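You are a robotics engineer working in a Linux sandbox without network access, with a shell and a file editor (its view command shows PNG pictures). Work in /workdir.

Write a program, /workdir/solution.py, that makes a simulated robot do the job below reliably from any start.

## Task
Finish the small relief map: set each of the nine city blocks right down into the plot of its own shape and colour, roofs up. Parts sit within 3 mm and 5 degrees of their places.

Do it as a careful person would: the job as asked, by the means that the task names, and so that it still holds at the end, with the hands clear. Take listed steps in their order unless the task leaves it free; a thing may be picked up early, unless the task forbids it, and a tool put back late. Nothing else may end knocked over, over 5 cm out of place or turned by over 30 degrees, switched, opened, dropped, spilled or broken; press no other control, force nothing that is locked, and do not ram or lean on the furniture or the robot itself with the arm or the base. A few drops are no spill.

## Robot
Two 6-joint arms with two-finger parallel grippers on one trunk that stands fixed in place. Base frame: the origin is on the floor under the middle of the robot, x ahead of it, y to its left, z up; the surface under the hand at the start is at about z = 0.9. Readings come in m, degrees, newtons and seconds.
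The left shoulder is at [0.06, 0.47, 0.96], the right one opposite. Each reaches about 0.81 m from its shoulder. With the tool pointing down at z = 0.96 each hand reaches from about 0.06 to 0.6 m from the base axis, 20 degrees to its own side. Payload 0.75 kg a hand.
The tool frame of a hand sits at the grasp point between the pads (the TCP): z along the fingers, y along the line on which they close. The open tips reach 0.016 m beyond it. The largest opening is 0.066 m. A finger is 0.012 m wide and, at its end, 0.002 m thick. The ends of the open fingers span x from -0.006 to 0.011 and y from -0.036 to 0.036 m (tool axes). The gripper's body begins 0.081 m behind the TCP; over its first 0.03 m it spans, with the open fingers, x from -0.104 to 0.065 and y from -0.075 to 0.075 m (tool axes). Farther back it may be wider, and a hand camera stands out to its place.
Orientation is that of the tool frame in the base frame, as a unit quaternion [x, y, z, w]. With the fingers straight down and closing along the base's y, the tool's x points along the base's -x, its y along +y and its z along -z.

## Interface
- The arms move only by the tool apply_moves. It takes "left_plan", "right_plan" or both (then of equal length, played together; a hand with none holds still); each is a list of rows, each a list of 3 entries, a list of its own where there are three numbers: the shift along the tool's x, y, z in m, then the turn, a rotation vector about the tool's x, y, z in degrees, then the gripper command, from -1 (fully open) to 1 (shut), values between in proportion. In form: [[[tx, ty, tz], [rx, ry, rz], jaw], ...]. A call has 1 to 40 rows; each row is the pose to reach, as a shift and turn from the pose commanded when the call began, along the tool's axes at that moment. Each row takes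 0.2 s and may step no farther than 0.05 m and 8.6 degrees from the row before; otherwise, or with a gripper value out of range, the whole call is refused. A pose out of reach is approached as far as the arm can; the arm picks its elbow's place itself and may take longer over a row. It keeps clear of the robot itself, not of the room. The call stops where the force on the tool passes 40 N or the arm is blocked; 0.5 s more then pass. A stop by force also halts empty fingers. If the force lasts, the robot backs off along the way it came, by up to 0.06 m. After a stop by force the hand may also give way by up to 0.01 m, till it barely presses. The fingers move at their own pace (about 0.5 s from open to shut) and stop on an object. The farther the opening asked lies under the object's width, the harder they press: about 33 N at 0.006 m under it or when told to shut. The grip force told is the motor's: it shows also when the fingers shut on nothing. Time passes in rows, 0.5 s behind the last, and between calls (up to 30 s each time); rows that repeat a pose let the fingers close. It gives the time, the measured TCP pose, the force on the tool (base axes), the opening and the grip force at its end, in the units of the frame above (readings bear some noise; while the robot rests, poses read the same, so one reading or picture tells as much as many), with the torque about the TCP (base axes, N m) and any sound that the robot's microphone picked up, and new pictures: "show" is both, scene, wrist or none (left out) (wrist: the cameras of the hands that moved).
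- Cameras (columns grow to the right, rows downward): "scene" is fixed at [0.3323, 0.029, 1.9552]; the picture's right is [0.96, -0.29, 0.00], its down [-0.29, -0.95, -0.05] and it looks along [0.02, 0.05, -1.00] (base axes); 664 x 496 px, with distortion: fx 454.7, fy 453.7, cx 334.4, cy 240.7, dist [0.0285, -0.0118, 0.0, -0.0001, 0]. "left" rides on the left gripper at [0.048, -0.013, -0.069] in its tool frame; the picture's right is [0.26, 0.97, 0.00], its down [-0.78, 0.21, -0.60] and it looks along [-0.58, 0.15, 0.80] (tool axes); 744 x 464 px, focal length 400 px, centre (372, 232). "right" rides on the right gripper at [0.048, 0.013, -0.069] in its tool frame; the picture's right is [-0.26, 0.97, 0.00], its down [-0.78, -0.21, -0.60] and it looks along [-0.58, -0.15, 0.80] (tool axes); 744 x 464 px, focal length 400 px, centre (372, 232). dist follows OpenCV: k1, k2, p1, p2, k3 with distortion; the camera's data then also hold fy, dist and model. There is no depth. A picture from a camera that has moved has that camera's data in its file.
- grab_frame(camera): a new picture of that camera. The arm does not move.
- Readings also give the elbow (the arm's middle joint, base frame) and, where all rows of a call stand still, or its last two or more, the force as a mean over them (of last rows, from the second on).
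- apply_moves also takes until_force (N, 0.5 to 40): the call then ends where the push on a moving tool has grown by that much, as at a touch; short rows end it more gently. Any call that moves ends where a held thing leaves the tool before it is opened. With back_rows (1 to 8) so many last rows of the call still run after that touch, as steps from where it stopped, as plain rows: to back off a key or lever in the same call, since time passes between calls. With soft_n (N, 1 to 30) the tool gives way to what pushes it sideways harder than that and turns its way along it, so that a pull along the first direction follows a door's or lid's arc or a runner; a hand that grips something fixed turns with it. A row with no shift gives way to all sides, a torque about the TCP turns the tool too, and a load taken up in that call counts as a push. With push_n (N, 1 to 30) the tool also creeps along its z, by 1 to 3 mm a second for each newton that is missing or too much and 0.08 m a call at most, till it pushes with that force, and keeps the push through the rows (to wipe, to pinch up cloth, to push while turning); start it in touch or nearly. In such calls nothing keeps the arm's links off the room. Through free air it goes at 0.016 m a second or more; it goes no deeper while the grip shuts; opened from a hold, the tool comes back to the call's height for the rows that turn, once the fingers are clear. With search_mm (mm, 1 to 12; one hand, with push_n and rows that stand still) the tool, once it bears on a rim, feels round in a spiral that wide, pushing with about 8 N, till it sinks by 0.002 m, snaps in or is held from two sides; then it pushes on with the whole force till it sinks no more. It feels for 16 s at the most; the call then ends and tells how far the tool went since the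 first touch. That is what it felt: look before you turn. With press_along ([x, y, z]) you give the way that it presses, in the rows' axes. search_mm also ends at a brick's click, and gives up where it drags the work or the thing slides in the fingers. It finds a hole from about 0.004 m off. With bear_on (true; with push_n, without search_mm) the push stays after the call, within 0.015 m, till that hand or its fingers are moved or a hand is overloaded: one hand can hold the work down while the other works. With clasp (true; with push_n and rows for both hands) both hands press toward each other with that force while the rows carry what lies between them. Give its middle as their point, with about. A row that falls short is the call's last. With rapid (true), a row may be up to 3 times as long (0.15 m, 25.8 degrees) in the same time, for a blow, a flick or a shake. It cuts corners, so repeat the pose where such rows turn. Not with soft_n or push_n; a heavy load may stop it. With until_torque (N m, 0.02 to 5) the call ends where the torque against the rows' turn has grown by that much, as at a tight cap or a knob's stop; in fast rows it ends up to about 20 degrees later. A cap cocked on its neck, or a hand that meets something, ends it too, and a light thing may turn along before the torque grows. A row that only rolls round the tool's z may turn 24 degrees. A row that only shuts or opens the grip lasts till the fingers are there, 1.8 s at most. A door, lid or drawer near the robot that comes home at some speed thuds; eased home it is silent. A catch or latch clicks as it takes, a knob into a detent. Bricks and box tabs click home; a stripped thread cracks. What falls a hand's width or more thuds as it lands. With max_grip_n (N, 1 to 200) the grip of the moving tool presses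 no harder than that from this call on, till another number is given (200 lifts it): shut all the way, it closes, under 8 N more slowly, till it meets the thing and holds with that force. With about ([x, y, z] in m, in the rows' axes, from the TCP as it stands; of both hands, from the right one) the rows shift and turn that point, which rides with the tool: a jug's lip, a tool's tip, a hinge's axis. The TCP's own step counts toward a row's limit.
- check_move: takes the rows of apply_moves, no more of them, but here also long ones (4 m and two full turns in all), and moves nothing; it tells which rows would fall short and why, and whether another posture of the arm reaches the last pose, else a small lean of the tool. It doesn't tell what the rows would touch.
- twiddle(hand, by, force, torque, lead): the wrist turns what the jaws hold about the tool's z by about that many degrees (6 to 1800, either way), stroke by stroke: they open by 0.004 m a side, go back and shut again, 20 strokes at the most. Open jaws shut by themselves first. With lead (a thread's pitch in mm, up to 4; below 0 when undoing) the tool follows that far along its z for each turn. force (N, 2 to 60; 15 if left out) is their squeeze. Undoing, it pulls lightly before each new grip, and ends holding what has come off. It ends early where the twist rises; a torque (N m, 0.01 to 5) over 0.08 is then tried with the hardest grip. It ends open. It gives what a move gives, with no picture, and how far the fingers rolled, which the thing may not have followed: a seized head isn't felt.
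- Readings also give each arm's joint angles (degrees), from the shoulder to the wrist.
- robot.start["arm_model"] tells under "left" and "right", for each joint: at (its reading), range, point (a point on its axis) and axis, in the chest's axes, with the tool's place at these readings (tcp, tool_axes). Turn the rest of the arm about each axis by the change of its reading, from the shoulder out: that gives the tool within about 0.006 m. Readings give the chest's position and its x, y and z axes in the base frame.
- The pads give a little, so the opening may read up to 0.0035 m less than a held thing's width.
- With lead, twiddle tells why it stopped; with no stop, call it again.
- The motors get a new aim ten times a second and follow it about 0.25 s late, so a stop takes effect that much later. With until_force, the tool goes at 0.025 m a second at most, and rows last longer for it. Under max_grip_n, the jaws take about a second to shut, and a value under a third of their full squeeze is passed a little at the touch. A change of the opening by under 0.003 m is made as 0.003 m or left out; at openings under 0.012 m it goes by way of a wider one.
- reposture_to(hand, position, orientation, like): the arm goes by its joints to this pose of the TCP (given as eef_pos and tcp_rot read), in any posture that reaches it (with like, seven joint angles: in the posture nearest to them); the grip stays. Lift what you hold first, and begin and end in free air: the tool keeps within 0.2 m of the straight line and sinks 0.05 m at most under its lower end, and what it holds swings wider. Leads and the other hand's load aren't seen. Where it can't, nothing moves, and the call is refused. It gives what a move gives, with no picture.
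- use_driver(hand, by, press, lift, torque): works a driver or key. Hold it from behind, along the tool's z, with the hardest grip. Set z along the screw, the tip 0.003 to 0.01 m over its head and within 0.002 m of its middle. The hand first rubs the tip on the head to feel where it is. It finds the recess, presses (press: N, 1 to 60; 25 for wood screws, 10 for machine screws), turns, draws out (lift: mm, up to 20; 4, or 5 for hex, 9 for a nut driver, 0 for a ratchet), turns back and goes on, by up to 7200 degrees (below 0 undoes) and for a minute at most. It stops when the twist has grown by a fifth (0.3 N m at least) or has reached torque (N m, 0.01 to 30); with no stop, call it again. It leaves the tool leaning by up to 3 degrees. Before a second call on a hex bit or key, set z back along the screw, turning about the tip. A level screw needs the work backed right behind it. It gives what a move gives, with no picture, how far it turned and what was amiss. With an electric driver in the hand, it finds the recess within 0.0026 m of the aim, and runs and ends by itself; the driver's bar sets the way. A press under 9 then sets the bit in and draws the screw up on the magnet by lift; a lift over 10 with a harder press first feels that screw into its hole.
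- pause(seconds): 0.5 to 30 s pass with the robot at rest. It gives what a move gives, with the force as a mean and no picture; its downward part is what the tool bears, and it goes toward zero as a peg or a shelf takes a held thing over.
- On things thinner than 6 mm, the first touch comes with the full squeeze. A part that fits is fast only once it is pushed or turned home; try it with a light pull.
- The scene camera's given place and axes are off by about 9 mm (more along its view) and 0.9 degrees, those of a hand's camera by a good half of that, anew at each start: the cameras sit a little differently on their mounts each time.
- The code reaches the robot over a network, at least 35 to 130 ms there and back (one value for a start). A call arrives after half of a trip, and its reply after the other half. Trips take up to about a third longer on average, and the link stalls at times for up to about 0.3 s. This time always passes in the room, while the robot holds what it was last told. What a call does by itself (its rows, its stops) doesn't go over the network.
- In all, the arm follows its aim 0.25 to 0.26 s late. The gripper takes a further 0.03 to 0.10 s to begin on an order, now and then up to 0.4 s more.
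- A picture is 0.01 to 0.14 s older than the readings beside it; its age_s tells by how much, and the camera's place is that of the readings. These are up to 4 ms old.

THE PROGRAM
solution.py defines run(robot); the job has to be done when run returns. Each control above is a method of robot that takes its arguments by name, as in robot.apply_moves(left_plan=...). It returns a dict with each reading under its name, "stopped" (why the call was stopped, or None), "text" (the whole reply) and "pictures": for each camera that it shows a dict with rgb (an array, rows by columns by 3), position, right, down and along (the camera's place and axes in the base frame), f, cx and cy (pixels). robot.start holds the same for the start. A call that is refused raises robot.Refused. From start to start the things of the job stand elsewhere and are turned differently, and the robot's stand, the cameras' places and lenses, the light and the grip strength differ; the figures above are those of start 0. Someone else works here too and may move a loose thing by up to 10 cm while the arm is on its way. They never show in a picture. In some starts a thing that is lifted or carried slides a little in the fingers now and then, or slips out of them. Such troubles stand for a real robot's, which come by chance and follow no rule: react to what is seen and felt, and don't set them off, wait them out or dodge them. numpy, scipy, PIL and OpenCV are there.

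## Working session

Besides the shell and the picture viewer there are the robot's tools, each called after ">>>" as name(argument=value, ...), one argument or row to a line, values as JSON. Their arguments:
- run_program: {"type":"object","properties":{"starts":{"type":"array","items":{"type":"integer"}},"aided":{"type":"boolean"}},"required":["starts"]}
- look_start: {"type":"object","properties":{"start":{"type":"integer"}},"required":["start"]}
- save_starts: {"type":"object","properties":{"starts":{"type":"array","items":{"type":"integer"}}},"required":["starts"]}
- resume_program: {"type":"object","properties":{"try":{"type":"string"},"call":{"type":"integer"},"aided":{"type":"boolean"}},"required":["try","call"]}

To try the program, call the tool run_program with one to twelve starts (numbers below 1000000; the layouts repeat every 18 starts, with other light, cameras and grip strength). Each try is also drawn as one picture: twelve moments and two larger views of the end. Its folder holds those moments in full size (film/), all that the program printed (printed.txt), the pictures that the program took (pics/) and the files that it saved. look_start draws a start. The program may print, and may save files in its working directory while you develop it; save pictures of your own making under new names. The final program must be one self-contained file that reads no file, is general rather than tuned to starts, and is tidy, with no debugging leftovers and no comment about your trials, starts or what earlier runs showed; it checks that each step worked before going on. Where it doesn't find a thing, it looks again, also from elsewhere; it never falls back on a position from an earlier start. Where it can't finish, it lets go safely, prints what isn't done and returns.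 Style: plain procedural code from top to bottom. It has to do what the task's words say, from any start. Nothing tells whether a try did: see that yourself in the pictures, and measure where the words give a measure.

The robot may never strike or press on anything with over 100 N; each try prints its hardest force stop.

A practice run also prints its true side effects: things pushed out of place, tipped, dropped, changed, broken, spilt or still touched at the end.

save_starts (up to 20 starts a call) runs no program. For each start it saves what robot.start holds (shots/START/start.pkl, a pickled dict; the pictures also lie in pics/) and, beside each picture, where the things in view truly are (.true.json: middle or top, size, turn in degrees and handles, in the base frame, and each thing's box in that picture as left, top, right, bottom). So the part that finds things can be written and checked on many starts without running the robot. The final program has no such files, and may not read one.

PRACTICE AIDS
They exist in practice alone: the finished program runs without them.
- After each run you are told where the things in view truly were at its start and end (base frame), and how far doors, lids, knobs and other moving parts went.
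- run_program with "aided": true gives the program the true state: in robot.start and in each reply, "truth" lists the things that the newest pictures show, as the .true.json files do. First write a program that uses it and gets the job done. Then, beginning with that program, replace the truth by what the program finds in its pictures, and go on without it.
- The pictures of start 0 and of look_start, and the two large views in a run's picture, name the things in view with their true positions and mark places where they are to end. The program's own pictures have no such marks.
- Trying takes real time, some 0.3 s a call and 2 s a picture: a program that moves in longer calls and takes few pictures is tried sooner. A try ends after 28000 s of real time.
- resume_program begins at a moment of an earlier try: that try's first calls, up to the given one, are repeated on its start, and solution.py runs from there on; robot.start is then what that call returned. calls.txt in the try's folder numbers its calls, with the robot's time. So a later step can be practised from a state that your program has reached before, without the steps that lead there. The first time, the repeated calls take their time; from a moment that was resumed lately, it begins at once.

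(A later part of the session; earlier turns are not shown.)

```bash
cd /workdir && ls && ls runs | tail -20 && python dev/summ.py 015 | cut -c1-400 | awk 'length>52 || /#####/' | head -150
```

```text
dev
pics
runs
shots
solution.py
src
start0
010_start6
010_start8
010_start9
011_start5
012_start16
012_start17
012_start29
012_start5
013_start0
013_start12
013_start3
013_start7
014_start0
014_start12
014_start3
014_start7
015_start15
015_start2
015_start3
015_start9
##### 015_start15
 [91] b4 r plot 0.1: <98 FAULT toss> <102 LOST 4 [ 0.41 -0.47  1.  ]> <107 FALLEN [4.0, 0.95, 0.45, -0.53, 0.92, 177.0]> <sb 0.83>
 [203] b3 r plot 0.2: <221 board [0.26, -15.45, -6.01, 0.1, 0.0, -0.02, -3.4]> <221 board [0.93, 70.13, 39.09, 0.71, -0.05, 0.05, 0.96]> c1 a i s d d R
 [259] b5 r plot 0.4: c0 <277 FAULT dropboard> <281 LOST 5 [ 0.47 -0.1   1.02]> <284 hunt 5 0.88 L9> <284 hunt 7 0.94 L0> <sb 0.71>
 [338] b6 r plot 0.0: c2 <348 FAULT perch> R![1.58, -0.02, 4.32, 8.34, -1.27, 3.39]
 [354] b6 r plot 0.5: c2 a i s s s d d c0 a i s c2 a i s s s d d R![2.62, -0.76, 1.13, 0.03, -1.0, 0.7]
 [447] b7 l STOP 13.4: <459 width [43.4, 49.4]> <461 held [0.85, 3.53, -2.49, 0.18, -2.72, 0.03, -9.32]> putdown
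 [505] b4 r STOP 19.4:~ putdown(L74) <527 hunt 4 0.92 L1>
 [527] b4 r plot 0.0: c2 <537 FAULT dropboard> <541 LOST 4 [ 0.47 -0.14  1.02]> <547 hunt 4 0.93 L28> <sb 0.66>
##### 015_start2
 [53] b8 r plot 0.0: <60 FAULT board> <63 board [0.21, 13.47, -4.95, -0.1, -0.0, -0.02, 4.44]> <63 board [1.0, 59.58, 54.02, 0.03, -0.11, 0.02, 11.35]> c3 a i s d R
 [108] b6 r plot 0.0: c2 <120 FAULT dropboard> <124 LOST 6 [ 0.36 -0.06  1.02]> <127 hunt 1 0.94 L1> <127 hunt 6 0.87 L5> <sb 0.87>
 [199] b1 r plot 0.1: c0 <211 FAULT dropboard> <215 LOST 1 [ 0.47 -0.18  1.02]> <218 hunt 1 0.82 L9> <sb 0.80>
 [220] b1 r plot 0.0: <222 block [1.0, 0.7, 2.21, -0.02, 0.91, -0.21, -5.52, 0.47]> <225 hunt 1 0.79 L9> <sb 0.80>
 [227] b1 r plot 0.1: <229 block [1.0, 0.58, 0.7, 2.13, -0.34, 3.54, -1.61, -2.41]> <232 hunt 1 0.81 L9> <sb 0.80>
 [234] b1 r plot 0.1: <236 block [1.0, 0.68, 3.26, 1.28, -0.24, 2.8, -6.48, -0.05]> <238 hunt 1 0.81 L9> <sb 0.80>
 [240] b1 r plot 0.2: <242 block [1.0, 0.66, 1.82, 0.06, -1.21, 0.56, -4.53, 0.19]> <245 hunt 1 0.8 L9> <sb 0.80>
 [247] b1 r plot 0.5: <249 block [1.0, 0.57, 1.02, 1.2, -0.9, 1.93, -1.33, -0.7]> <251 hunt 1 0.8 L8> <sb 0.80>
 [253] b1 r plot 0.6: <255 block [1.0, 0.71, 0.56, 0.18, -1.83, 1.11, -1.43, -0.61]> <257 hunt 1 0.8 L9> <sb 0.80>
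 [259] b1 r plot 0.6: <261 block [1.0, 0.61, 0.15, -0.6, -0.43, -0.86, -0.4, -0.18]> <264 hunt 1 0.82 L8> <sb 0.80>
 [266] b1 r plot 0.9: <268 block [1.0, 0.66, 1.38, 1.55, 0.16, 2.67, -5.04, -1.68]> <271 hunt 1 0.8 L9> <sb 0.80>
 [273] b1 r plot 1.2: <275 block [1.0, 0.51, -0.41, 0.02, -0.86, -0.18, -0.1, -0.35]> <278 hunt 1 0.8 L8> <sb 0.80>
 [280] b1 r plot 1.3: <282 block [1.0, 0.54, 4.92, 0.71, -0.22, 2.13, -2.27, -0.59]> <284 hunt 1 0.81 L10> <sb 0.80>
 [286] b1 r plot 1.6: <288 block [1.0, 0.58, 2.6, 0.6, -0.19, 1.57, -4.68, 0.94]> <291 hunt 1 0.81 L9> <sb 0.80>
 [293] b1 r plot 2.0: <295 block [1.0, 0.68, 2.71, -0.74, -1.25, -1.23, -6.71, 0.63]> <298 hunt 1 0.8 L9> <sb 0.80>
 [300] b1 r plot 2.1: <302 block [1.0, 0.57, 4.84, 0.05, 0.24, 0.4, -2.34, -0.32]> <304 hunt 1 0.82 L8> <sb 0.80>
 [306] b1 r plot 2.1: <308 block [1.0, 0.67, 2.06, 1.63, 0.2, 3.87, -6.98, 0.24]> <311 hunt 1 0.79 L9> <sb 0.80>
 [313] b1 r plot 2.2: <315 block [1.0, 0.65, 1.28, 0.17, -1.16, -0.55, -2.55, 0.39]> <318 hunt 1 0.82 L8> <sb 0.80>
 [320] b1 r plot 2.5: <322 block [1.0, 0.58, 3.74, 0.44, 1.37, 1.06, 0.55, -0.76]> <324 hunt 1 0.81 L8> <sb 0.80>
 [326] b1 r plot 2.6: <328 block [1.0, 0.69, 0.19, 0.22, -1.68, 0.3, -1.35, -0.64]> <330 hunt 1 0.82 L9> <sb 0.80>
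 [332] b1 r plot 2.6: <334 block [1.0, 0.61, -0.71, 0.08, -1.2, 0.43, 1.42, 0.22]> <337 hunt 1 0.81 L8> <sb 0.80>
 [339] b1 r plot 2.9: <341 block [1.0, 0.65, 1.1, 1.83, 0.08, 2.83, -4.99, -1.65]> <344 hunt 1 0.82 L9> <sb 0.80>
 [346] b1 r plot 3.2: <348 block [1.0, 0.51, 0.15, -0.32, -2.37, -0.12, -2.17, -0.55]> <351 hunt 1 0.82 L7> <sb 0.80>
 [353] b1 r plot 3.3: <355 block [1.0, 0.54, 0.32, 1.05, -0.08, 1.38, -1.35, -1.32]> <357 hunt 1 0.8 L9> <sb 0.80>
 [359] b1 r plot 3.6: <361 block [1.0, 0.56, -0.64, -0.46, -2.33, -0.55, 0.43, -0.43]> <364 hunt 1 0.82 L9> <sb 0.80>
 [366] b1 r plot 4.0: <368 block [1.0, 0.7, 1.02, -0.91, 0.1, -1.66, -3.69, 0.34]> <371 hunt 1 0.82 L8> <sb 0.80>
 [373] b1 r plot 4.1: <375 block [1.0, 0.53, -0.17, 0.61, -0.0, 1.88, 0.34, -1.16]> <377 hunt 1 0.79 L8> <sb 0.80>
 [379] b1 r plot 4.1: <381 block [1.0, 0.74, 3.55, -0.08, -1.57, 0.48, -8.65, -0.49]> <384 hunt 1 0.83 L8> <sb 0.80>
 [386] b1 r plot 4.2: <388 block [1.0, 0.64, 1.24, -0.6, -0.99, -0.29, -3.35, 0.07]> <391 hunt 1 0.82 L9> <sb 0.80>
 [393] b1 r plot 4.5: <395 block [1.0, 0.56, 3.4, 0.6, 0.77, 1.32, 1.26, -0.97]> <397 hunt 1 0.81 L8> <sb 0.80>
 [399] b1 r plot 4.6: <401 block [1.0, 0.69, 0.55, 0.43, -1.87, 0.88, -1.92, -0.31]> <403 hunt 1 0.8 L7> <sb 0.80>
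 [405] b1 r plot 4.6: <407 block [1.0, 0.65, -0.83, -0.38, -0.05, 0.05, 1.04, -0.09]> <410 hunt 1 0.82 L9> <sb 0.79>
 [412] b1 r plot 4.9: <414 block [1.0, 0.65, 1.02, 1.46, -0.11, 2.35, -4.78, -1.71]> <417 hunt 1 0.82 L9> <sb 0.80>
 [419] b1 r plot 5.1: <421 block [1.0, 0.64, 5.18, 0.53, -1.42, 1.22, -5.84, -1.21]> <424 hunt 1 0.81 L8> <sb 0.79>
 [426] b1 r plot 5.2: <428 block [1.0, 0.66, -2.46, -0.82, 1.06, -1.83, 4.48, 0.19]> <431 hunt 1 0.8 L9> <sb 0.80>
 [433] b1 r plot 4.6: <435 block [1.0, 0.76, 0.84, 0.23, 1.27, -0.23, -2.21, 0.2]> <442 held [0.91, 4.46, 0.1, -3.9, 1.39, -11.25, 0.63]> c1 a i s d R
 [463] b3 r plot 1.4: c1 <477 FAULT dropboard> <481 LOST 3 [ 0.39 -0.09  1.01]> <483 hunt 3 0.91 L17> <483 hunt 7 0.94 L0> <sb 0.76>
 [519] b7 l plot 2.6: <528 FAULT toss> <533 LOST 7 [0.5  0.02 1.  ]> <539 FALLEN [7.0, 0.83, 0.47, 0.01, 0.93, 175.0]> <sb 0.78>
 [588] b7 r STOP 21.1: putdown(L87) <614 FALLEN [7.0, 0.85, 0.47, -0.38, 0.93, 90.0]>
 [618] b7 r STOP 8.4: putdown(L9) <641 hunt 7 0.95 L1>
##### 015_start3
 [30] b8 r plot 0.0: <37 FAULT board> putdown <sb 0.98>
 [80] b4 r plot 0.0: <82 block [4.0, 0.19, -11.48, 5.77, 0.1, 0.02, 0.01, 15.32]> <84 hunt 0 0.95 L1> <84 hunt 4 0.98 L1> <sb 0.94>
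 [86] b8 r plot 0.0: <93 FAULT toss> <97 LOST 8 [ 0.33 -0.32  1.  ]> <102 FALLEN [8.0, 0.99, 0.35, -0.35, 0.93, 178.0]> <sb 0.94>
 [203] b6 r plot 0.3: c2 <212 FAULT dropboard> <216 LOST 6 [ 0.47 -0.11  1.01]> <218 hunt 6 0.9 L1> <sb 0.80>
 [312] b3 r plot 0.0: c1 <325 FAULT dropboard> <329 LOST 3 [ 0.51 -0.17  1.02]> <334 FALLEN [3.0, 0.99, 0.58, -0.16, 0.93, 180.0]> <sb 0.78>
 [389] b8 r STOP 21.7: putdown(L73) <409 hunt 8 0.87 L4>
 [444] b3 r STOP 25.5: putdown(L88) <474 FALLEN [3.0, 0.78, 0.47, -0.36, 0.93, 90.0]>
 [474] b3 r STOP 13.4: putdown(L20) <497 hunt 3 0.94 L1>
 [497] b3 r plot 0.0: c1 <507 FAULT perch> <515 block [3.0, 0.65, 3.92, 3.58, 1.17, 1.19, -1.71, 2.84]> <518 hunt 3 0.87 L9>
##### 015_start9
 [29] b3 l plot 0.0: c1 <39 FAULT dropboard> <43 LOST 3 [0.45 0.11 1.02]> <46 hunt 3 0.97 L5> <sb 0.68>
 [113] b8 r plot 0.2: c3 <125 FAULT dropboard> <129 LOST 8 [ 0.42 -0.02  1.02]> <132 hunt 8 0.93 L1> <sb 0.59>
 [230] b4 r STOP 7.7: <233 block [4.0, 0.1, 12.22, -8.86, -0.0, -0.0, 0.01, -15.21]> <235 hunt 0 0.95 L1> <235 hunt 4 0.99 L0> <sb 0.57>
 [237] b4 r plot 2.5: <246 FAULT board> <249 board [0.25, 19.32, -16.48, 0.0, -0.01, 0.0, -6.53]> <249 board [0.85, -49.44, -62.48, 1.02, -0.17, 0.04, -3.65]> c3 a i s d d R
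 [278] b0 r STOP 5.5: <285 FAULT toss> <289 LOST 0 [ 0.53 -0.28  1.  ]> <294 FALLEN [0.0, 0.98, 0.48, -0.3, 0.92, 176.0]> <sb 0.55> <298 hunt 6 0.94 L0> <sb 0.55>
 [300] b6 r STOP 11.9: <306 width [36.0, 39.8]> putdown
 [357] b0 r STOP 19.4: <366 held [0.76, 0.66, 0.65, 2.66, -0.31, -6.13, 1.34]> putdown(L71) <375 hunt 0 0.99 L1> <sb 0.55>
 [398] b0 l plot 1.5: c2 a i s d d R <sb 0.57> <sb 0.57> <sb 0.57> <sb 0.57>
```

```bash
cd /workdir && cat src/a_model.py src/b_vision.py src/c_motion.py
```

```text
"""Finish the relief map: set the nine city blocks into their plots.

The scene camera finds the board and the blocks. Each arm is calibrated on the
board, and every grasp and every insertion is aimed with the hand's camera.
Poses are 4 x 4 matrices in metres; angles are in degrees.
"""
import itertools
import math

import cv2
import numpy as np
from scipy.spatial.transform import Rotation

HANDS = ('left', 'right')
TABLE = 0.9

# The board and its blocks, in mm about the board's middle.
FRAME = [-105.9, -85.9, 105.9, -85.9, 105.9, 85.9, -105.9, 85.9]
STREET, FLOOR, PLAY = 0.0188, 0.0121, 0.00045
PLOTS = [
    # colour, body height, corners, then height and corners of each roof
    ('grey', 18.3, [-96.1, 43.6, -53.8, 36.5, -24.3, 76.1, -96.1, 76.1],
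     [[22.6, -91.7, 47.3, -76.5, 44.7, -67.0, 71.6, -91.8, 71.6],
      [23.6, -73.6, 44.2, -55.7, 41.3, -48.3, 51.2, -69.9, 53.2],
      [21.1, -68.8, 55.9, -46.0, 54.4, -33.2, 71.6, -62.3, 71.5]]),
    ('pink', 20.1, [-44.3, 35.6, 39.1, 28.8, 15.4, 76.1, -14.0, 76.1],
     [[24.9, -36.1, 39.3, -2.3, 36.5, 0.5, 71.6, -11.3, 72.0],
      [24.8, 3.2, 36.1, 31.4, 33.8, 25.6, 48.3, 2.9, 49.9],
      [23.0, 2.9, 53.5, 22.4, 52.4, 12.8, 71.7, 2.6, 71.7]]),
    ('orange', 18.3, [48.7, 28.0, 96.1, 24.5, 96.1, 76.1, 24.7, 76.1],
     [[22.4, 51.5, 32.1, 74.1, 30.2, 65.3, 71.8, 31.6, 71.8],
      [23.0, 77.3, 30.1, 91.8, 29.0, 91.9, 50.2, 73.7, 50.9],
      [21.6, 73.0, 55.0, 91.8, 54.5, 91.8, 71.7, 70.1, 71.8]]),
    ('pink', 20.1, [-96.1, -33.5, -35.7, -26.6, -55.2, 28.4, -96.1, 35.2],
     [[24.3, -91.9, -28.6, -61.8, -25.2, -71.8, 26.7, -91.8, 30.1],
      [24.4, -57.8, -24.7, -41.7, -22.8, -48.2, -4.6, -62.2, -5.1],
      [23.0, -63.3, 0.2, -49.9, 0.3, -58.5, 24.5, -69.1, 26.2]]),
    ('orange', 18.3, [-27.3, -25.6, 13.6, -21.2, 39.0, 20.5, -46.1, 27.4],
     [[21.3, -24.3, -20.9, -13.4, -19.7, -17.7, 20.7, -39.7, 22.5],
      [21.4, -10.5, -19.4, 11.0, -17.0, 23.2, 2.9, -11.3, 4.1],
      [23.4, -11.5, 8.1, 25.3, 6.4, 31.7, 16.8, -11.9, 20.3]]),
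    ('grey', 20.1, [23.9, -20.1, 96.1, -12.4, 96.1, 16.2, 48.3, 19.7],
     [[24.5, 32.3, -14.7, 61.1, -11.6, 70.6, 13.6, 50.5, 15.1],
      [22.0, 66.0, -11.0, 91.5, -8.3, 91.6, 0.6, 69.5, -0.3],
      [24.4, 70.2, 2.1, 91.6, 2.7, 91.6, 12.1, 73.8, 13.4]]),
    ('orange', 18.3, [-96.1, -76.1, -58.6, -76.1, -37.4, -35.1, -96.1, -41.8],
     [[22.9, -91.7, -71.7, -81.5, -71.8, -76.1, -43.9, -91.8, -45.7],
      [22.2, -79.0, -71.8, -61.2, -71.6, -55.2, -60.0, -76.6, -61.2],
      [20.5, -75.8, -58.4, -53.5, -56.8, -45.1, -40.3, -72.3, -43.5]]),
    ('grey', 20.1, [-49.3, -76.1, 33.8, -76.1, 13.5, -29.5, -27.4, -33.9],
     [[22.4, -41.9, -71.8, -11.8, -71.7, -9.3, -36.6, -24.4, -38.3],
      [24.4, -6.1, -71.7, 26.9, -71.5, 19.7, -55.0, -6.2, -55.9],
      [22.2, -6.2, -52.2, 17.9, -51.2, 10.4, -34.3, -6.4, -36.3]]),
    ('pink', 18.3, [42.8, -76.1, 96.1, -76.1, 96.1, -20.7, 22.1, -28.6],
     [[21.6, 45.7, -71.7, 65.3, -71.6, 55.5, -29.4, 28.5, -32.3],
      [22.1, 69.0, -71.7, 91.7, -71.7, 91.7, -50.7, 65.2, -52.2],
      [22.6, 64.3, -48.0, 91.7, -46.0, 91.7, -25.5, 60.6, -28.8]]),
]
# Hues as log(red / green), log(blue / green), and how far they may stray.
HUES = {'grey': (0.0, 0.0, 0.16), 'pink': (0.5, 0.3, 0.3), 'orange': (0.45, -0.58, 0.28)}

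# The arms: joints are azimuth, shoulder, elbow, roll, pitch and turn.
SHOULDERS = {'left': np.array([0.06, 0.47, 0.96]), 'right': np.array([0.06, -0.47, 0.96])}
UPPER_ARM, FOREARM, HAND, CRANK = 0.3059, 0.3, 0.1997, 11.31
JOINT_LOW = np.array([-150, -100, 20, -130, 10, -173])
JOINT_HIGH = np.array([150, 68, 170, 130, 124.5, 173])
FINGERTIP = np.array([0.00355, 0.0, 0.0154])
OPEN = 0.066

# How an edge shows: as any change of colour, or with the lighter or the darker side to its left.
ANY, LIGHT, DARK = range(3)


# ---------------------------------------------------------------- geometry

def first_of(entry):
    return entry[0]


def frame(rotation=np.eye(3), place=(0, 0, 0)):
    T = np.eye(4)
    T[:3, :3] = rotation
    T[:3, 3] = place
    return T


def shift(x, y, z):
    return frame(place=(x, y, z))


def turn(axis, angle):
    i, j = {'x': (1, 2), 'y': (2, 0), 'z': (0, 1)}[axis]
    T = np.eye(4)
    T[i, i] = T[j, j] = math.cos(math.radians(angle))
    T[j, i] = math.sin(math.radians(angle))
    T[i, j] = -T[j, i]
    return T


def inverse(T):
    return frame(T[:3, :3].T, -T[:3, :3].T @ T[:3, 3])


def apply(T, points):
    return points @ T[:3, :3].T + T[:3, 3]


def twist(vector):
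    return frame(Rotation.from_rotvec(vector[3:]).as_matrix(), vector[:3])


def untwist(T):
    return np.r_[T[:3, 3], Rotation.from_matrix(T[:3, :3]).as_rotvec()]


def heading(T):
    return math.degrees(math.atan2(T[1, 0], T[0, 0]))


def lean(T):
    return math.degrees(math.acos(np.clip(T[2, 2], -1, 1)))


def angle_between(first, second):
    return math.degrees(np.linalg.norm(untwist(inverse(first) @ second)[3:]))


def lying(x, y, yaw):
    return shift(x, y, TABLE) @ turn('z', yaw)


def unit(vector):
    return vector / (np.linalg.norm(vector, axis=-1, keepdims=True) + 1e-12)


def ring(quad, z):
    corners = np.c_[quad, np.full(len(quad), z)]
    return np.stack([corners, np.roll(corners, -1, 0)], 1)


def prism(quad, bottom, top):
    """The six planes (n, d) of a prism; inside it, n . p < d."""
    sides = unit(np.roll(quad, -1, 0) - quad)
    normals = np.c_[sides[:, 1], -sides[:, 0]]
    return np.vstack([np.c_[normals, np.zeros(4), (normals * quad).sum(1)], [0, 0, 1, top], [0, 0, -1, -bottom]])


def moved(T, solids, grow=0.0):
    normals = solids[..., :3] @ T[:3, :3].T
    return np.concatenate([normals, (solids[..., 3] + normals @ T[:3, 3] + grow)[..., None]], -1)


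def inside(solids, points, margin=0.0):
    return (solids[..., :3] @ points.T < solids[..., 3:] + margin).all(1).any()


def inset(quad, margin):
    planes = prism(quad, 0, 1)[:4]
    return np.array([np.linalg.solve(planes[[i - 1, i], :2], planes[[i - 1, i], 3] - margin) for i in range(4)])


def corners_of(numbers):
    return np.reshape(numbers, (4, 2)) / 1000


# ---------------------------------------------------------------- models

def block_model(colour, height, plot, roofs):
    """A block about the middle of its underside; 'seat' is its place on the board."""
    moments = cv2.moments(np.float32(plot).reshape(4, 2))
    middle = np.array([moments['m10'], moments['m01']]) / moments['m00'] / 1000
    quad, top = inset(corners_of(plot), PLAY) - middle, height / 1000
    roofs = [(corners_of(roof[1:]) - middle, roof[0] / 1000) for roof in roofs]
    uprights = np.stack([ring(quad, 0)[:, 0], ring(quad, top)[:, 0]], 1)
    edges = np.concatenate([ring(quad, top), ring(quad, 0), uprights] + [ring(*roof) for roof in roofs])
    return dict(colour=colour, quad=quad, top=top, seat=shift(*middle, FLOOR), edges=edges, contrast=np.full(len(edges), ANY),
                solids=np.array([prism(quad, 0, top)] + [prism(roof, top, z) for roof, z in roofs]),
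                patch=np.c_[np.concatenate([quad * 0.75, (quad + np.roll(quad, 1, 0)) * 0.37, quad * 0.3]), np.full(12, top)])


def fallen_models(block):
    """The block lying on its roofs or standing on one of its sides; 'rest' is its pose in such a model."""
    middle = np.array([0, 0, block['top'] / 2])
    rests = [shift(0, 0, block['edges'][..., 2].max()) @ turn('x', 180)]
    for x, y, _, distance in block['solids'][0, :4]:
        rests.append(shift(-middle[2], 0, distance) @ turn('y', 90) @ turn('z', -math.degrees(math.atan2(y, x))))
    return [dict(block, rest=rest, top=apply(rest, middle)[2], edges=apply(rest, block['edges']), solids=moved(rest, block['solids']),
                 patch=apply(rest, block['patch'] - middle)) for rest in rests]


def board_model(seated):
    """The board about the middle of its underside, with the blocks that sit in it at the given poses."""
    quad = corners_of(FRAME)
    rims = np.concatenate([ring(quad, STREET)] + [ring(corners_of(plot[2])[::-1], STREET)
                                                  for index, plot in enumerate(PLOTS) if index not in seated])
    edges = np.concatenate([rims] + [apply(pose, BLOCKS[index]['edges']) for index, pose in seated.items()])
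    solids = np.concatenate([prism(quad, 0, STREET)[None]] + [moved(pose, BLOCKS[index]['solids']) for index, pose in seated.items()])
    return dict(colour=None, quad=quad, top=FLOOR + 0.021 if seated else STREET, edges=edges, solids=solids, play=PLAY,
                contrast=np.where(np.arange(len(edges)) < len(rims), LIGHT, ANY))


def finger_model(width):
    """The ends of the two fingers in the tool frame."""
    edges, solids = [], []
    for side in (1, -1):
        y = width * 500
        outline = np.array([[[-13.8, y + 3.4, -19.6], [-1.35, y, 15.4]], [[-1.35, y, 15.4], [8.45, y, 15.4]],
                            [[8.45, y + 2.05, 15.4], [15.6, y + 17.05, -19.6]]]) * [1, side, 1]
        edges.append(outline[:, ::side])
        inner = [0, -side, -0.099, -y - 1.52]
        solids.append([[0, 0, 1, 15.4], [0, 0, -1, 55], [1, 0, 0.204, 11.59], [-1, 0, 0.356, 6.83], inner,
                       [0, side, 0.429, y + 8.66]])
        solids.append([[0.5, 0, 1, -14], [0, 0, -1, 55], [1, 0, 0, 24], [-1, 0, 0, 2], inner, [0, side, 0, y + 27]])
    solids = np.array(solids) * [1, 1, 1, 0.001]
    return dict(contrast=np.full(6, DARK), edges=np.concatenate(edges) / 1000,
                solids=solids / np.linalg.norm(solids[..., :3], axis=2, keepdims=True))


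BLOCKS = [block_model(*plot) for plot in PLOTS]
BOARD = board_model({})
BASE = prism(BOARD['quad'], -0.01, FLOOR)[None]
NOTHING = np.zeros((0, 6, 4))


def forward(hand, q):
    base = frame(place=SHOULDERS[hand]) @ turn('z', q[0])
    elbow = base @ turn('y', q[1] + CRANK) @ shift(0, 0, UPPER_ARM)
    wrist = elbow @ turn('y', q[2] - CRANK) @ shift(0, 0, FOREARM)
    return wrist @ turn('z', q[3]) @ turn('y', q[4]) @ turn('z', q[5]) @ shift(0, 0, HAND)


def joints(hand, T):
    """Joint angles for a tool pose; beyond its reach the arm is stretched toward it."""
    wrist = T[:3, 3] - HAND * T[:3, 2] - SHOULDERS[hand]
    span = min(math.sqrt(wrist @ wrist), UPPER_ARM + FOREARM - 1e-6)
    azimuth = math.degrees(math.atan2(wrist[1], wrist[0]))
    bend = math.acos((span ** 2 - UPPER_ARM ** 2 - FOREARM ** 2) / (2 * UPPER_ARM * FOREARM))
    rise = math.acos((span ** 2 + UPPER_ARM ** 2 - FOREARM ** 2) / (2 * UPPER_ARM * span))
    shoulder = math.degrees(math.atan2(math.hypot(wrist[0], wrist[1]), wrist[2]) - rise) - CRANK
    elbow = math.degrees(bend) + CRANK
    M = (turn('z', azimuth) @ turn('y', shoulder + elbow))[:3, :3].T @ T[:3, :3]
    wrist_angles = math.atan2(M[1, 2], M[0, 2]), math.acos(min(M[2, 2], 1.0)), math.atan2(M[2, 1], -M[2, 0])
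    return np.array([azimuth, shoulder, elbow, *map(math.degrees, wrist_angles)])


# ---------------------------------------------------------------- vision

def make_view(picture):
    axes = np.array([picture['right'], picture['down'], picture['along']], float).T
    image = cv2.GaussianBlur(np.asarray(picture['rgb'], np.float32), (0, 0), 0.7)
    return dict(image=image, pose=frame(Rotation.from_matrix(axes).as_matrix(), picture['position']),
                focal=np.array([picture['f'], picture.get('fy', picture['f'])]), fingers=NOTHING,
                centre=np.array([picture['cx'], picture['cy']]) - 0.5, dist=np.array(picture.get('dist', np.zeros(5))))


def project(view, points):
    """Pixels of points given in the camera's frame."""
    rays = points[..., :2] / np.maximum(points[..., 2:], 1e-3)
    k = view['dist']
    if k.any():
        r2 = np.minimum((rays ** 2).sum(-1, keepdims=True), 2.0)
        rays = rays * (1 + r2 * (k[0] + r2 * (k[1] + r2 * k[4])))
    return rays * view['focal'] + view['centre']


def sample(image, pixels):
    flat = pixels.reshape(-1, 2).astype(np.float32)
    padded = np.pad(flat, ((0, 1024 - len(flat) % 1024), (0, 0))).reshape(-1, 1024, 2)
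    values = cv2.remap(image, padded, None, cv2.INTER_LINEAR, borderMode=cv2.BORDER_REPLICATE)
    return values.reshape((-1,) + image.shape[2:])[:len(flat)].reshape(pixels.shape[:-1] + image.shape[2:])


def in_picture(view, pixels):
    return ((pixels > 3) & (pixels < np.array(view['image'].shape[1::-1]) - 4)).all(-1)


def hue_of(rgb):
    logs = np.log(rgb + 4)
    return logs[..., ::2] - logs[..., 1:2]


def likeness(rgb, hue):
    """From 1 where the colour has that hue to -1 where it has not."""
    away = np.linalg.norm(hue_of(rgb) - hue[:2], axis=-1) / hue[2]
    return np.where(rgb.max(-1) > 70, np.clip(3 - 3.2 * away, -1, 1), -1).astype(np.float32)


def hidden(points, solids):
    """Which camera-frame points lie in or behind one of the convex solids."""
    slope = np.einsum('pi,sfi->psf', points, solids[..., :3])
    t = solids[..., 3] / np.where(np.abs(slope) < 1e-12, 1e-12, slope)
    return (np.where(slope < 0, t, 0).max(2) < np.minimum(np.where(slope >= 0, t, 1).min(2), 1)).any(1)


def edge_points(view, model, T, others, step):
    """Points in sight on the model's edges, with their directions and contrasts, for the camera-frame pose T."""
    starts, sides = model['edges'][:, 0], model['edges'][:, 1] - model['edges'][:, 0]
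    counts = np.maximum((np.linalg.norm(sides, axis=1) / step).astype(int), 1)
    edge = np.repeat(np.arange(len(starts)), counts)
    part = (np.arange(len(edge)) - np.repeat(np.cumsum(counts) - counts, counts) + 1) / (counts[edge] + 1)
    points = starts[edge] + part[:, None] * sides[edge]
    seen = apply(T, points)
    solids = np.concatenate([moved(T, model['solids'], -0.0002), others])
    keep = in_picture(view, project(view, seen)) & ~hidden(seen, solids)
    return points[keep], unit(sides[edge[keep]]), model['contrast'][edge[keep]]


def cross_directions(view, T, points, directions):
    pixels = project(view, apply(T, points))
    along = unit(project(view, apply(T, points + 0.0005 * directions)) - pixels)
    return pixels, np.c_[-along[:, 1], along[:, 0]]


def find_edges(view, contrast, pixels, normals, reach):
    """The likeliest edge across each pixel: how far off it lies and how sharp it is."""
    steps = np.arange(-reach - 2, reach + 3)
    sideways = np.array([-1.5, 0, 1.5])[:, None] * (normals @ [[0, -1], [1, 0]])[:, None, None]
    profile = sample(view['image'], pixels[:, None, None] + steps[:, None, None] * normals[:, None, None] + sideways).mean(2)
    colour, light, dark = ((values[:, :-2] - values[:, 2:]) / 2 for values in (profile, profile.min(2), 60 * np.log(profile.max(2) + 10)))
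    slope = np.choose(contrast[:, None], [np.linalg.norm(colour, axis=2) / 1.5, light, dark])
    middle, steps = slope[:, 1:-1], steps[2:-2]
    peak = (middle >= slope[:, :-2]) & (middle >= slope[:, 2:])
    merit = peak * np.sqrt(np.maximum(middle, 0)) * np.exp(-0.5 * (steps / reach) ** 2)
    best, row = merit.argmax(1), np.arange(len(slope))
    a, b, c = slope[row, best], slope[row, best + 1], slope[row, best + 2]
    offsets = steps[best] + np.clip(0.5 * (a - c) / np.minimum(a - 2 * b + c, -1e-6), -0.5, 0.5)
    return offsets, np.where(merit[row, best] > 0, b, 0)


def doubt(mm, degrees):
    """Information matrix of a pose that is known so well."""
    return np.diag(1 / np.r_[np.ones(3) * mm / 1000, np.radians(np.ones(3) * degrees)] ** 2)


def fit(view, model, pose, prior, slack=0.003, others=NOTHING):
    """Draw a pose onto the picture's edges. Returns it with the share of edges that agree."""
    to_camera = inverse(view['pose'])
    start = T = to_camera @ pose
    others = np.concatenate([view['fingers'], moved(to_camera, others, 0.0005)])
    pixel = max(np.linalg.norm(T[:3, 3]), 0.06) / view['focal'][0]
    first = max(slack / pixel, 2.0)
    for reach in np.geomspace(first, 2, 3 + int(2 * math.log2(first / 2))).round().astype(int):
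        points, directions, contrast = edge_points(view, model, T, others, min(5 * pixel, 0.004))
        if len(points) < 15:
            return pose, 0.0
        pixels, normals = cross_directions(view, T, points, directions)
        offsets, sharpness = find_edges(view, contrast, pixels, normals, reach)
        targets, scale = pixels + offsets[:, None] * normals, max(reach / 3, 0.7)
        for _ in range(4):
            seen = apply(T, points)
            errors = ((targets - project(view, seen)) * normals).sum(1)
            weights = 0.1 * np.clip(sharpness / 6, 0, 1) ** 2 / (1 + (errors / scale) ** 2) ** 2 / scale ** 2
            gain = normals * view['focal'] / seen[:, 2:]
            gain = np.c_[gain, -(gain * seen[:, :2]).sum(1) / seen[:, 2]] @ T[:3, :3]
            jacobian = np.c_[gain, np.cross(points, gain)]
            pull = jacobian.T @ (weights * errors) + prior @ untwist(inverse(T) @ start)
            T = T @ twist(np.linalg.solve(jacobian.T @ (jacobian * weights[:, None]) + prior, pull))
    tolerance = np.hypot(1, (contrast == ANY) * model.get('play', 0) / pixel)
    return view['pose'] @ T, float(np.mean(np.clip(sharpness / 3, 0, 1) / (1 + (errors / tolerance) ** 4)))


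def plane_grid(half_x, half_y, cell, z):
    x, y = np.meshgrid(np.arange(-half_x, half_x + 1) * cell, np.arange(-half_y, half_y + 1) * cell)
    return np.dstack([x, y, np.full(x.shape, z)])


def search(view, model, pose, span, yaws, cell, count=1):
    """The best matches among the poses that are shifted and turned in the plane of the given one."""
    T = inverse(view['pose']) @ pose
    radius = int(np.linalg.norm(model['quad'], axis=1).max() / cell) + 8
    spans = (np.ones(2) * span / cell).astype(int)
    seen = apply(T, plane_grid(*(spans + radius), cell, model['top']))
    pixels = project(view, seen)
    blur = 0.4 * cell * view['focal'][0] / np.linalg.norm(T[:3, 3])
    flat = sample(cv2.GaussianBlur(view['image'], (0, 0), blur), pixels)
    usable = cv2.erode(np.uint8(in_picture(view, pixels) & (flat.max(2) > 60)), np.ones((3, 3)))
    slope = (cv2.Sobel(flat, cv2.CV_32F, 1, 0) + 1j * cv2.Sobel(flat, cv2.CV_32F, 0, 1)) / 8
    signed = (model['contrast'] == LIGHT).all()
    field = np.take_along_axis(slope, flat.argmin(2)[..., None], 2)[..., 0] if signed else (slope ** 2).mean(2)
    field /= np.abs(field) + (5 if signed else 40)
    hue = likeness(flat, HUES[model['colour']]) if model['colour'] else np.zeros(flat.shape[:2])
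    layers = cv2.GaussianBlur(np.float32(np.dstack([field.real, field.imag, hue]) * usable[..., None]), (0, 0), 0.7)
    eye = inverse(T)[:3, 3]

    def on_plane(points, yaw):
        rays = apply(turn('z', yaw), points) - eye
        return eye + rays * (model['top'] - eye[2]) / rays[:, 2:]

    best, best_yaw = np.full(2 * spans[::-1] + 1, -9.0), np.zeros(2 * spans[::-1] + 1)
    for yaw in yaws:
        points, directions, _ = edge_points(view, model, T @ turn('z', yaw), NOTHING, 1.5 * cell)
        starts, ends = (on_plane((points + way * directions)[np.abs(directions[:, 2]) < 0.99], yaw) for way in (0, 0.001))
        points, directions = starts, unit(ends - starts)
        across = (1j * directions[:, 0] - directions[:, 1]) ** (1 if signed else 2)
        marks = np.c_[across.real, across.imag, np.zeros(len(points))] / max(len(points), 1)
        if model['colour']:
            points = np.r_[points, on_plane(model['patch'], yaw)]
            marks = np.r_[marks, np.tile([0, 0, 0.4 / len(model['patch'])], (len(model['patch']), 1))]
        column, row = np.clip((points[:, :2] / cell).round().astype(int) + radius, 0, 2 * radius).T
        template = np.zeros((2 * radius + 1, 2 * radius + 1, 3), np.float32)
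        np.add.at(template, (row, column), marks)
        scores = cv2.matchTemplate(layers, template, cv2.TM_CCORR)
        best, best_yaw = np.maximum(best, scores), np.where(scores > best, yaw, best_yaw)
    rows, columns = np.nonzero(best >= cv2.dilate(best, np.ones((7, 7))))
    order = np.argsort(-best[rows, columns])[:count]
    return [(best[r, c], pose @ shift((c - spans[0]) * cell, (r - spans[1]) * cell, 0) @ turn('z', best_yaw[r, c]))
            for r, c in zip(rows[order], columns[order])]


def scan(view, model, pose, moves, gap):
    """The given world-frame moves of a pose, ordered by how well the model's edges then match."""
    to_camera = inverse(view['pose'])
    points, directions, _ = edge_points(view, model, to_camera @ pose, view['fingers'], 0.004)
    _, normals = cross_directions(view, to_camera @ pose, points, directions)
    poses = to_camera @ moves @ pose
    pixels = project(view, np.einsum('mij,pj->mpi', poses[:, :3, :3], points) + poses[:, None, :3, 3])
    if (model['contrast'] == DARK).all():
        image = cv2.GaussianBlur(np.clip(view['image'].max(2), 50, 110), (0, 0), 0.7 * gap)
        scores = sample(image, pixels - gap * normals) - sample(image, pixels + gap * normals)
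    else:
        image = cv2.GaussianBlur(view['image'], (0, 0), 0.5 * gap)
        step = np.linalg.norm(sample(image, pixels - gap * normals) - sample(image, pixels + gap * normals), axis=-1)
        scores = step / (step + 25) * in_picture(view, pixels)
    return moves[np.argsort(-scores.sum(1))] @ pose


# ---------------------------------------------------------------- motion
# 'rig' holds the robot, its last reply and what is known of each arm. Poses are
# true ones: the joint offsets turn them into readings and back. A joint follows
# its command only beyond a dead zone, so the command runs ahead of the aim.

DEAD_ZONE = np.array([0.2, 0.58, 0.4, 0.14, 0.06, 0.28])
# What a degree of each joint is worth in metres of error: the wrist does the fine work.
RELUCTANCE = np.array([4, 4, 4, 0.5, 0.5, 0.15]) / 1000


def make_rig(robot):
    rig = dict(robot=robot, reply=robot.start)
    for hand in HANDS:
        read = read_pose(rig, hand)
        mount = inverse(read) @ make_view(robot.start['pictures'][hand])['pose']
        rig[hand] = dict(aim=joints(hand, read), ahead=np.zeros(6), offsets=np.zeros(6), mount=mount, opening=OPEN)
    return rig


def read_pose(rig, hand):
    return frame(Rotation.from_quat(rig['reply'][hand + '_tcp_rot']).as_matrix(), rig['reply'][hand + '_eef_pos'])


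def tool_pose(rig, hand):
    return forward(hand, joints(hand, read_pose(rig, hand)) + rig[hand]['offsets'])


def aim_of(rig, hand):
    return forward(hand, rig[hand]['aim'] + rig[hand]['offsets'])


def raised(pose, height):
    return shift(0, 0, height) @ pose


def spin_between(hand, start, goal):
    """The turn about the upright from start to goal, by the way that the wrist's joint allows."""
    change = joints(hand, goal) - joints(hand, start)
    rough = change[0] - change[5]
    spin = heading(goal @ turn('z', 90)) - heading(start @ turn('z', 90))
    return rough + (spin - rough + 180) % 360 - 180


def line(start, goal, spin=0.0, step=0.03):
    """Poses from start to goal, one for each row."""
    rest = untwist(inverse(turn('z', spin) @ start) @ goal)[3:]
    way = goal[:3, 3] - start[:3, 3]
    count = 1 + int(max(np.linalg.norm(way) / step, (abs(spin) + math.degrees(np.linalg.norm(rest))) / (240 * step)))
    return [frame((turn('z', spin * part) @ start @ twist(np.r_[0, 0, 0, rest * part]))[:3, :3], start[:3, 3] + way * part)
            for part in np.arange(1, count + 1) / count]


def aim_for(rig, hand, pose):
    """The joint readings for a pose, or for a nearby one if the arm cannot take it."""
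    inward = np.r_[unit(SHOULDERS[hand][:2] - pose[:2, 3]), 0]
    for way in np.arange(0, 0.08, 0.001):
        q = joints(hand, shift(*way * inward) @ pose) - rig[hand]['offsets']
        if q[2] > JOINT_LOW[2]:
            break
    return np.clip(q, JOINT_LOW, JOINT_HIGH)


def play(rig, hand, path, **options):
    """Send poses to one arm. Returns whether it went through them all."""
    arm = rig[hand]
    jaw = float(np.clip(1 - 2 * arm['opening'] / OPEN, -1, 1))
    commands = [forward(hand, arm['aim'] + arm['ahead'])]
    for pose in path:
        aim = aim_for(rig, hand, pose)
        arm.update(aim=aim, ahead=np.clip(arm['ahead'] + 4 * (aim - arm['aim']), -DEAD_ZONE, DEAD_ZONE))
        commands += line(commands[-1], forward(hand, aim + arm['ahead']), step=0.035)
    for first in range(0, len(commands) - 1, 40):
        steps = [untwist(inverse(commands[first]) @ command) for command in commands[first + 1:first + 41]]
        rows = [[step[:3].tolist(), np.degrees(step[3:]).tolist(), jaw] for step in steps]
        rig['reply'] = rig['robot'].apply_moves(**{hand + '_plan': rows}, **options)
        if rig['reply']['stopped'] or 'out of reach' in rig['reply']['text']:
            arm.update(aim=joints(hand, read_pose(rig, hand)), ahead=np.zeros(6))
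            return False
    return True


def go(rig, hand, goals, step=0.03, **options):
    path = [aim_of(rig, hand)]
    for goal in goals:
        path += line(path[-1], goal, step=step)
    return play(rig, hand, path[1:] + path[-1:], **options)


def nudge(rig, hand, goals, step=0.03, **options):
    """Like go, but the command keeps the lead that it has over the arm."""
    lead = inverse(tool_pose(rig, hand)) @ aim_of(rig, hand)
    return go(rig, hand, [goal @ lead for goal in goals], step, **options)


def settle(rig, hand, goal, points, across, upright, tries=10):
    """Creep up on the goal till the given tool-frame points lie that near their places, or the arm does not follow."""
    lead = (aim_of(rig, hand) - tool_pose(rig, hand))[:3, 3]
    for left in range(tries, -1, -1):
        now = tool_pose(rig, hand)
        errors = apply(goal - now, points)
        if np.linalg.norm(errors[:, :2], axis=1).max() < across and abs(errors[:, 2].mean()) < upright:
            return True
        if not left or np.linalg.norm((aim_of(rig, hand) - now)[:3, 3] - lead) > 0.011:
            return False
        q = joints(hand, now)
        jacobian = np.array([apply(forward(hand, q + 0.01 * step) - now, points).ravel() / 0.01 for step in np.eye(6)]).T
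        change = np.linalg.solve(jacobian.T @ jacobian + len(points) * np.diag(RELUCTANCE ** 2), jacobian.T @ errors.ravel())
        gain = 0.9 if left == tries else 0.7
        if not play(rig, hand, [forward(hand, rig[hand]['aim'] + rig[hand]['offsets'] + gain * change)] * 2):
            return False


def set_opening(rig, hand, opening):
    rig[hand]['opening'] = min(opening, OPEN)
    play(rig, hand, [aim_of(rig, hand)] * 3)


def gap_of(rig, hand):
    return rig['reply'][hand + '_width']


def look(rig, hand):
    play(rig, hand, [aim_of(rig, hand)], show='wrist')
    view = make_view(rig['reply']['pictures'][hand])
    view['pose'] = tool_pose(rig, hand) @ rig[hand]['mount']
    view['fingers'] = moved(inverse(rig[hand]['mount']), finger_model(gap_of(rig, hand))['solids'], 0.001)
    return view
```

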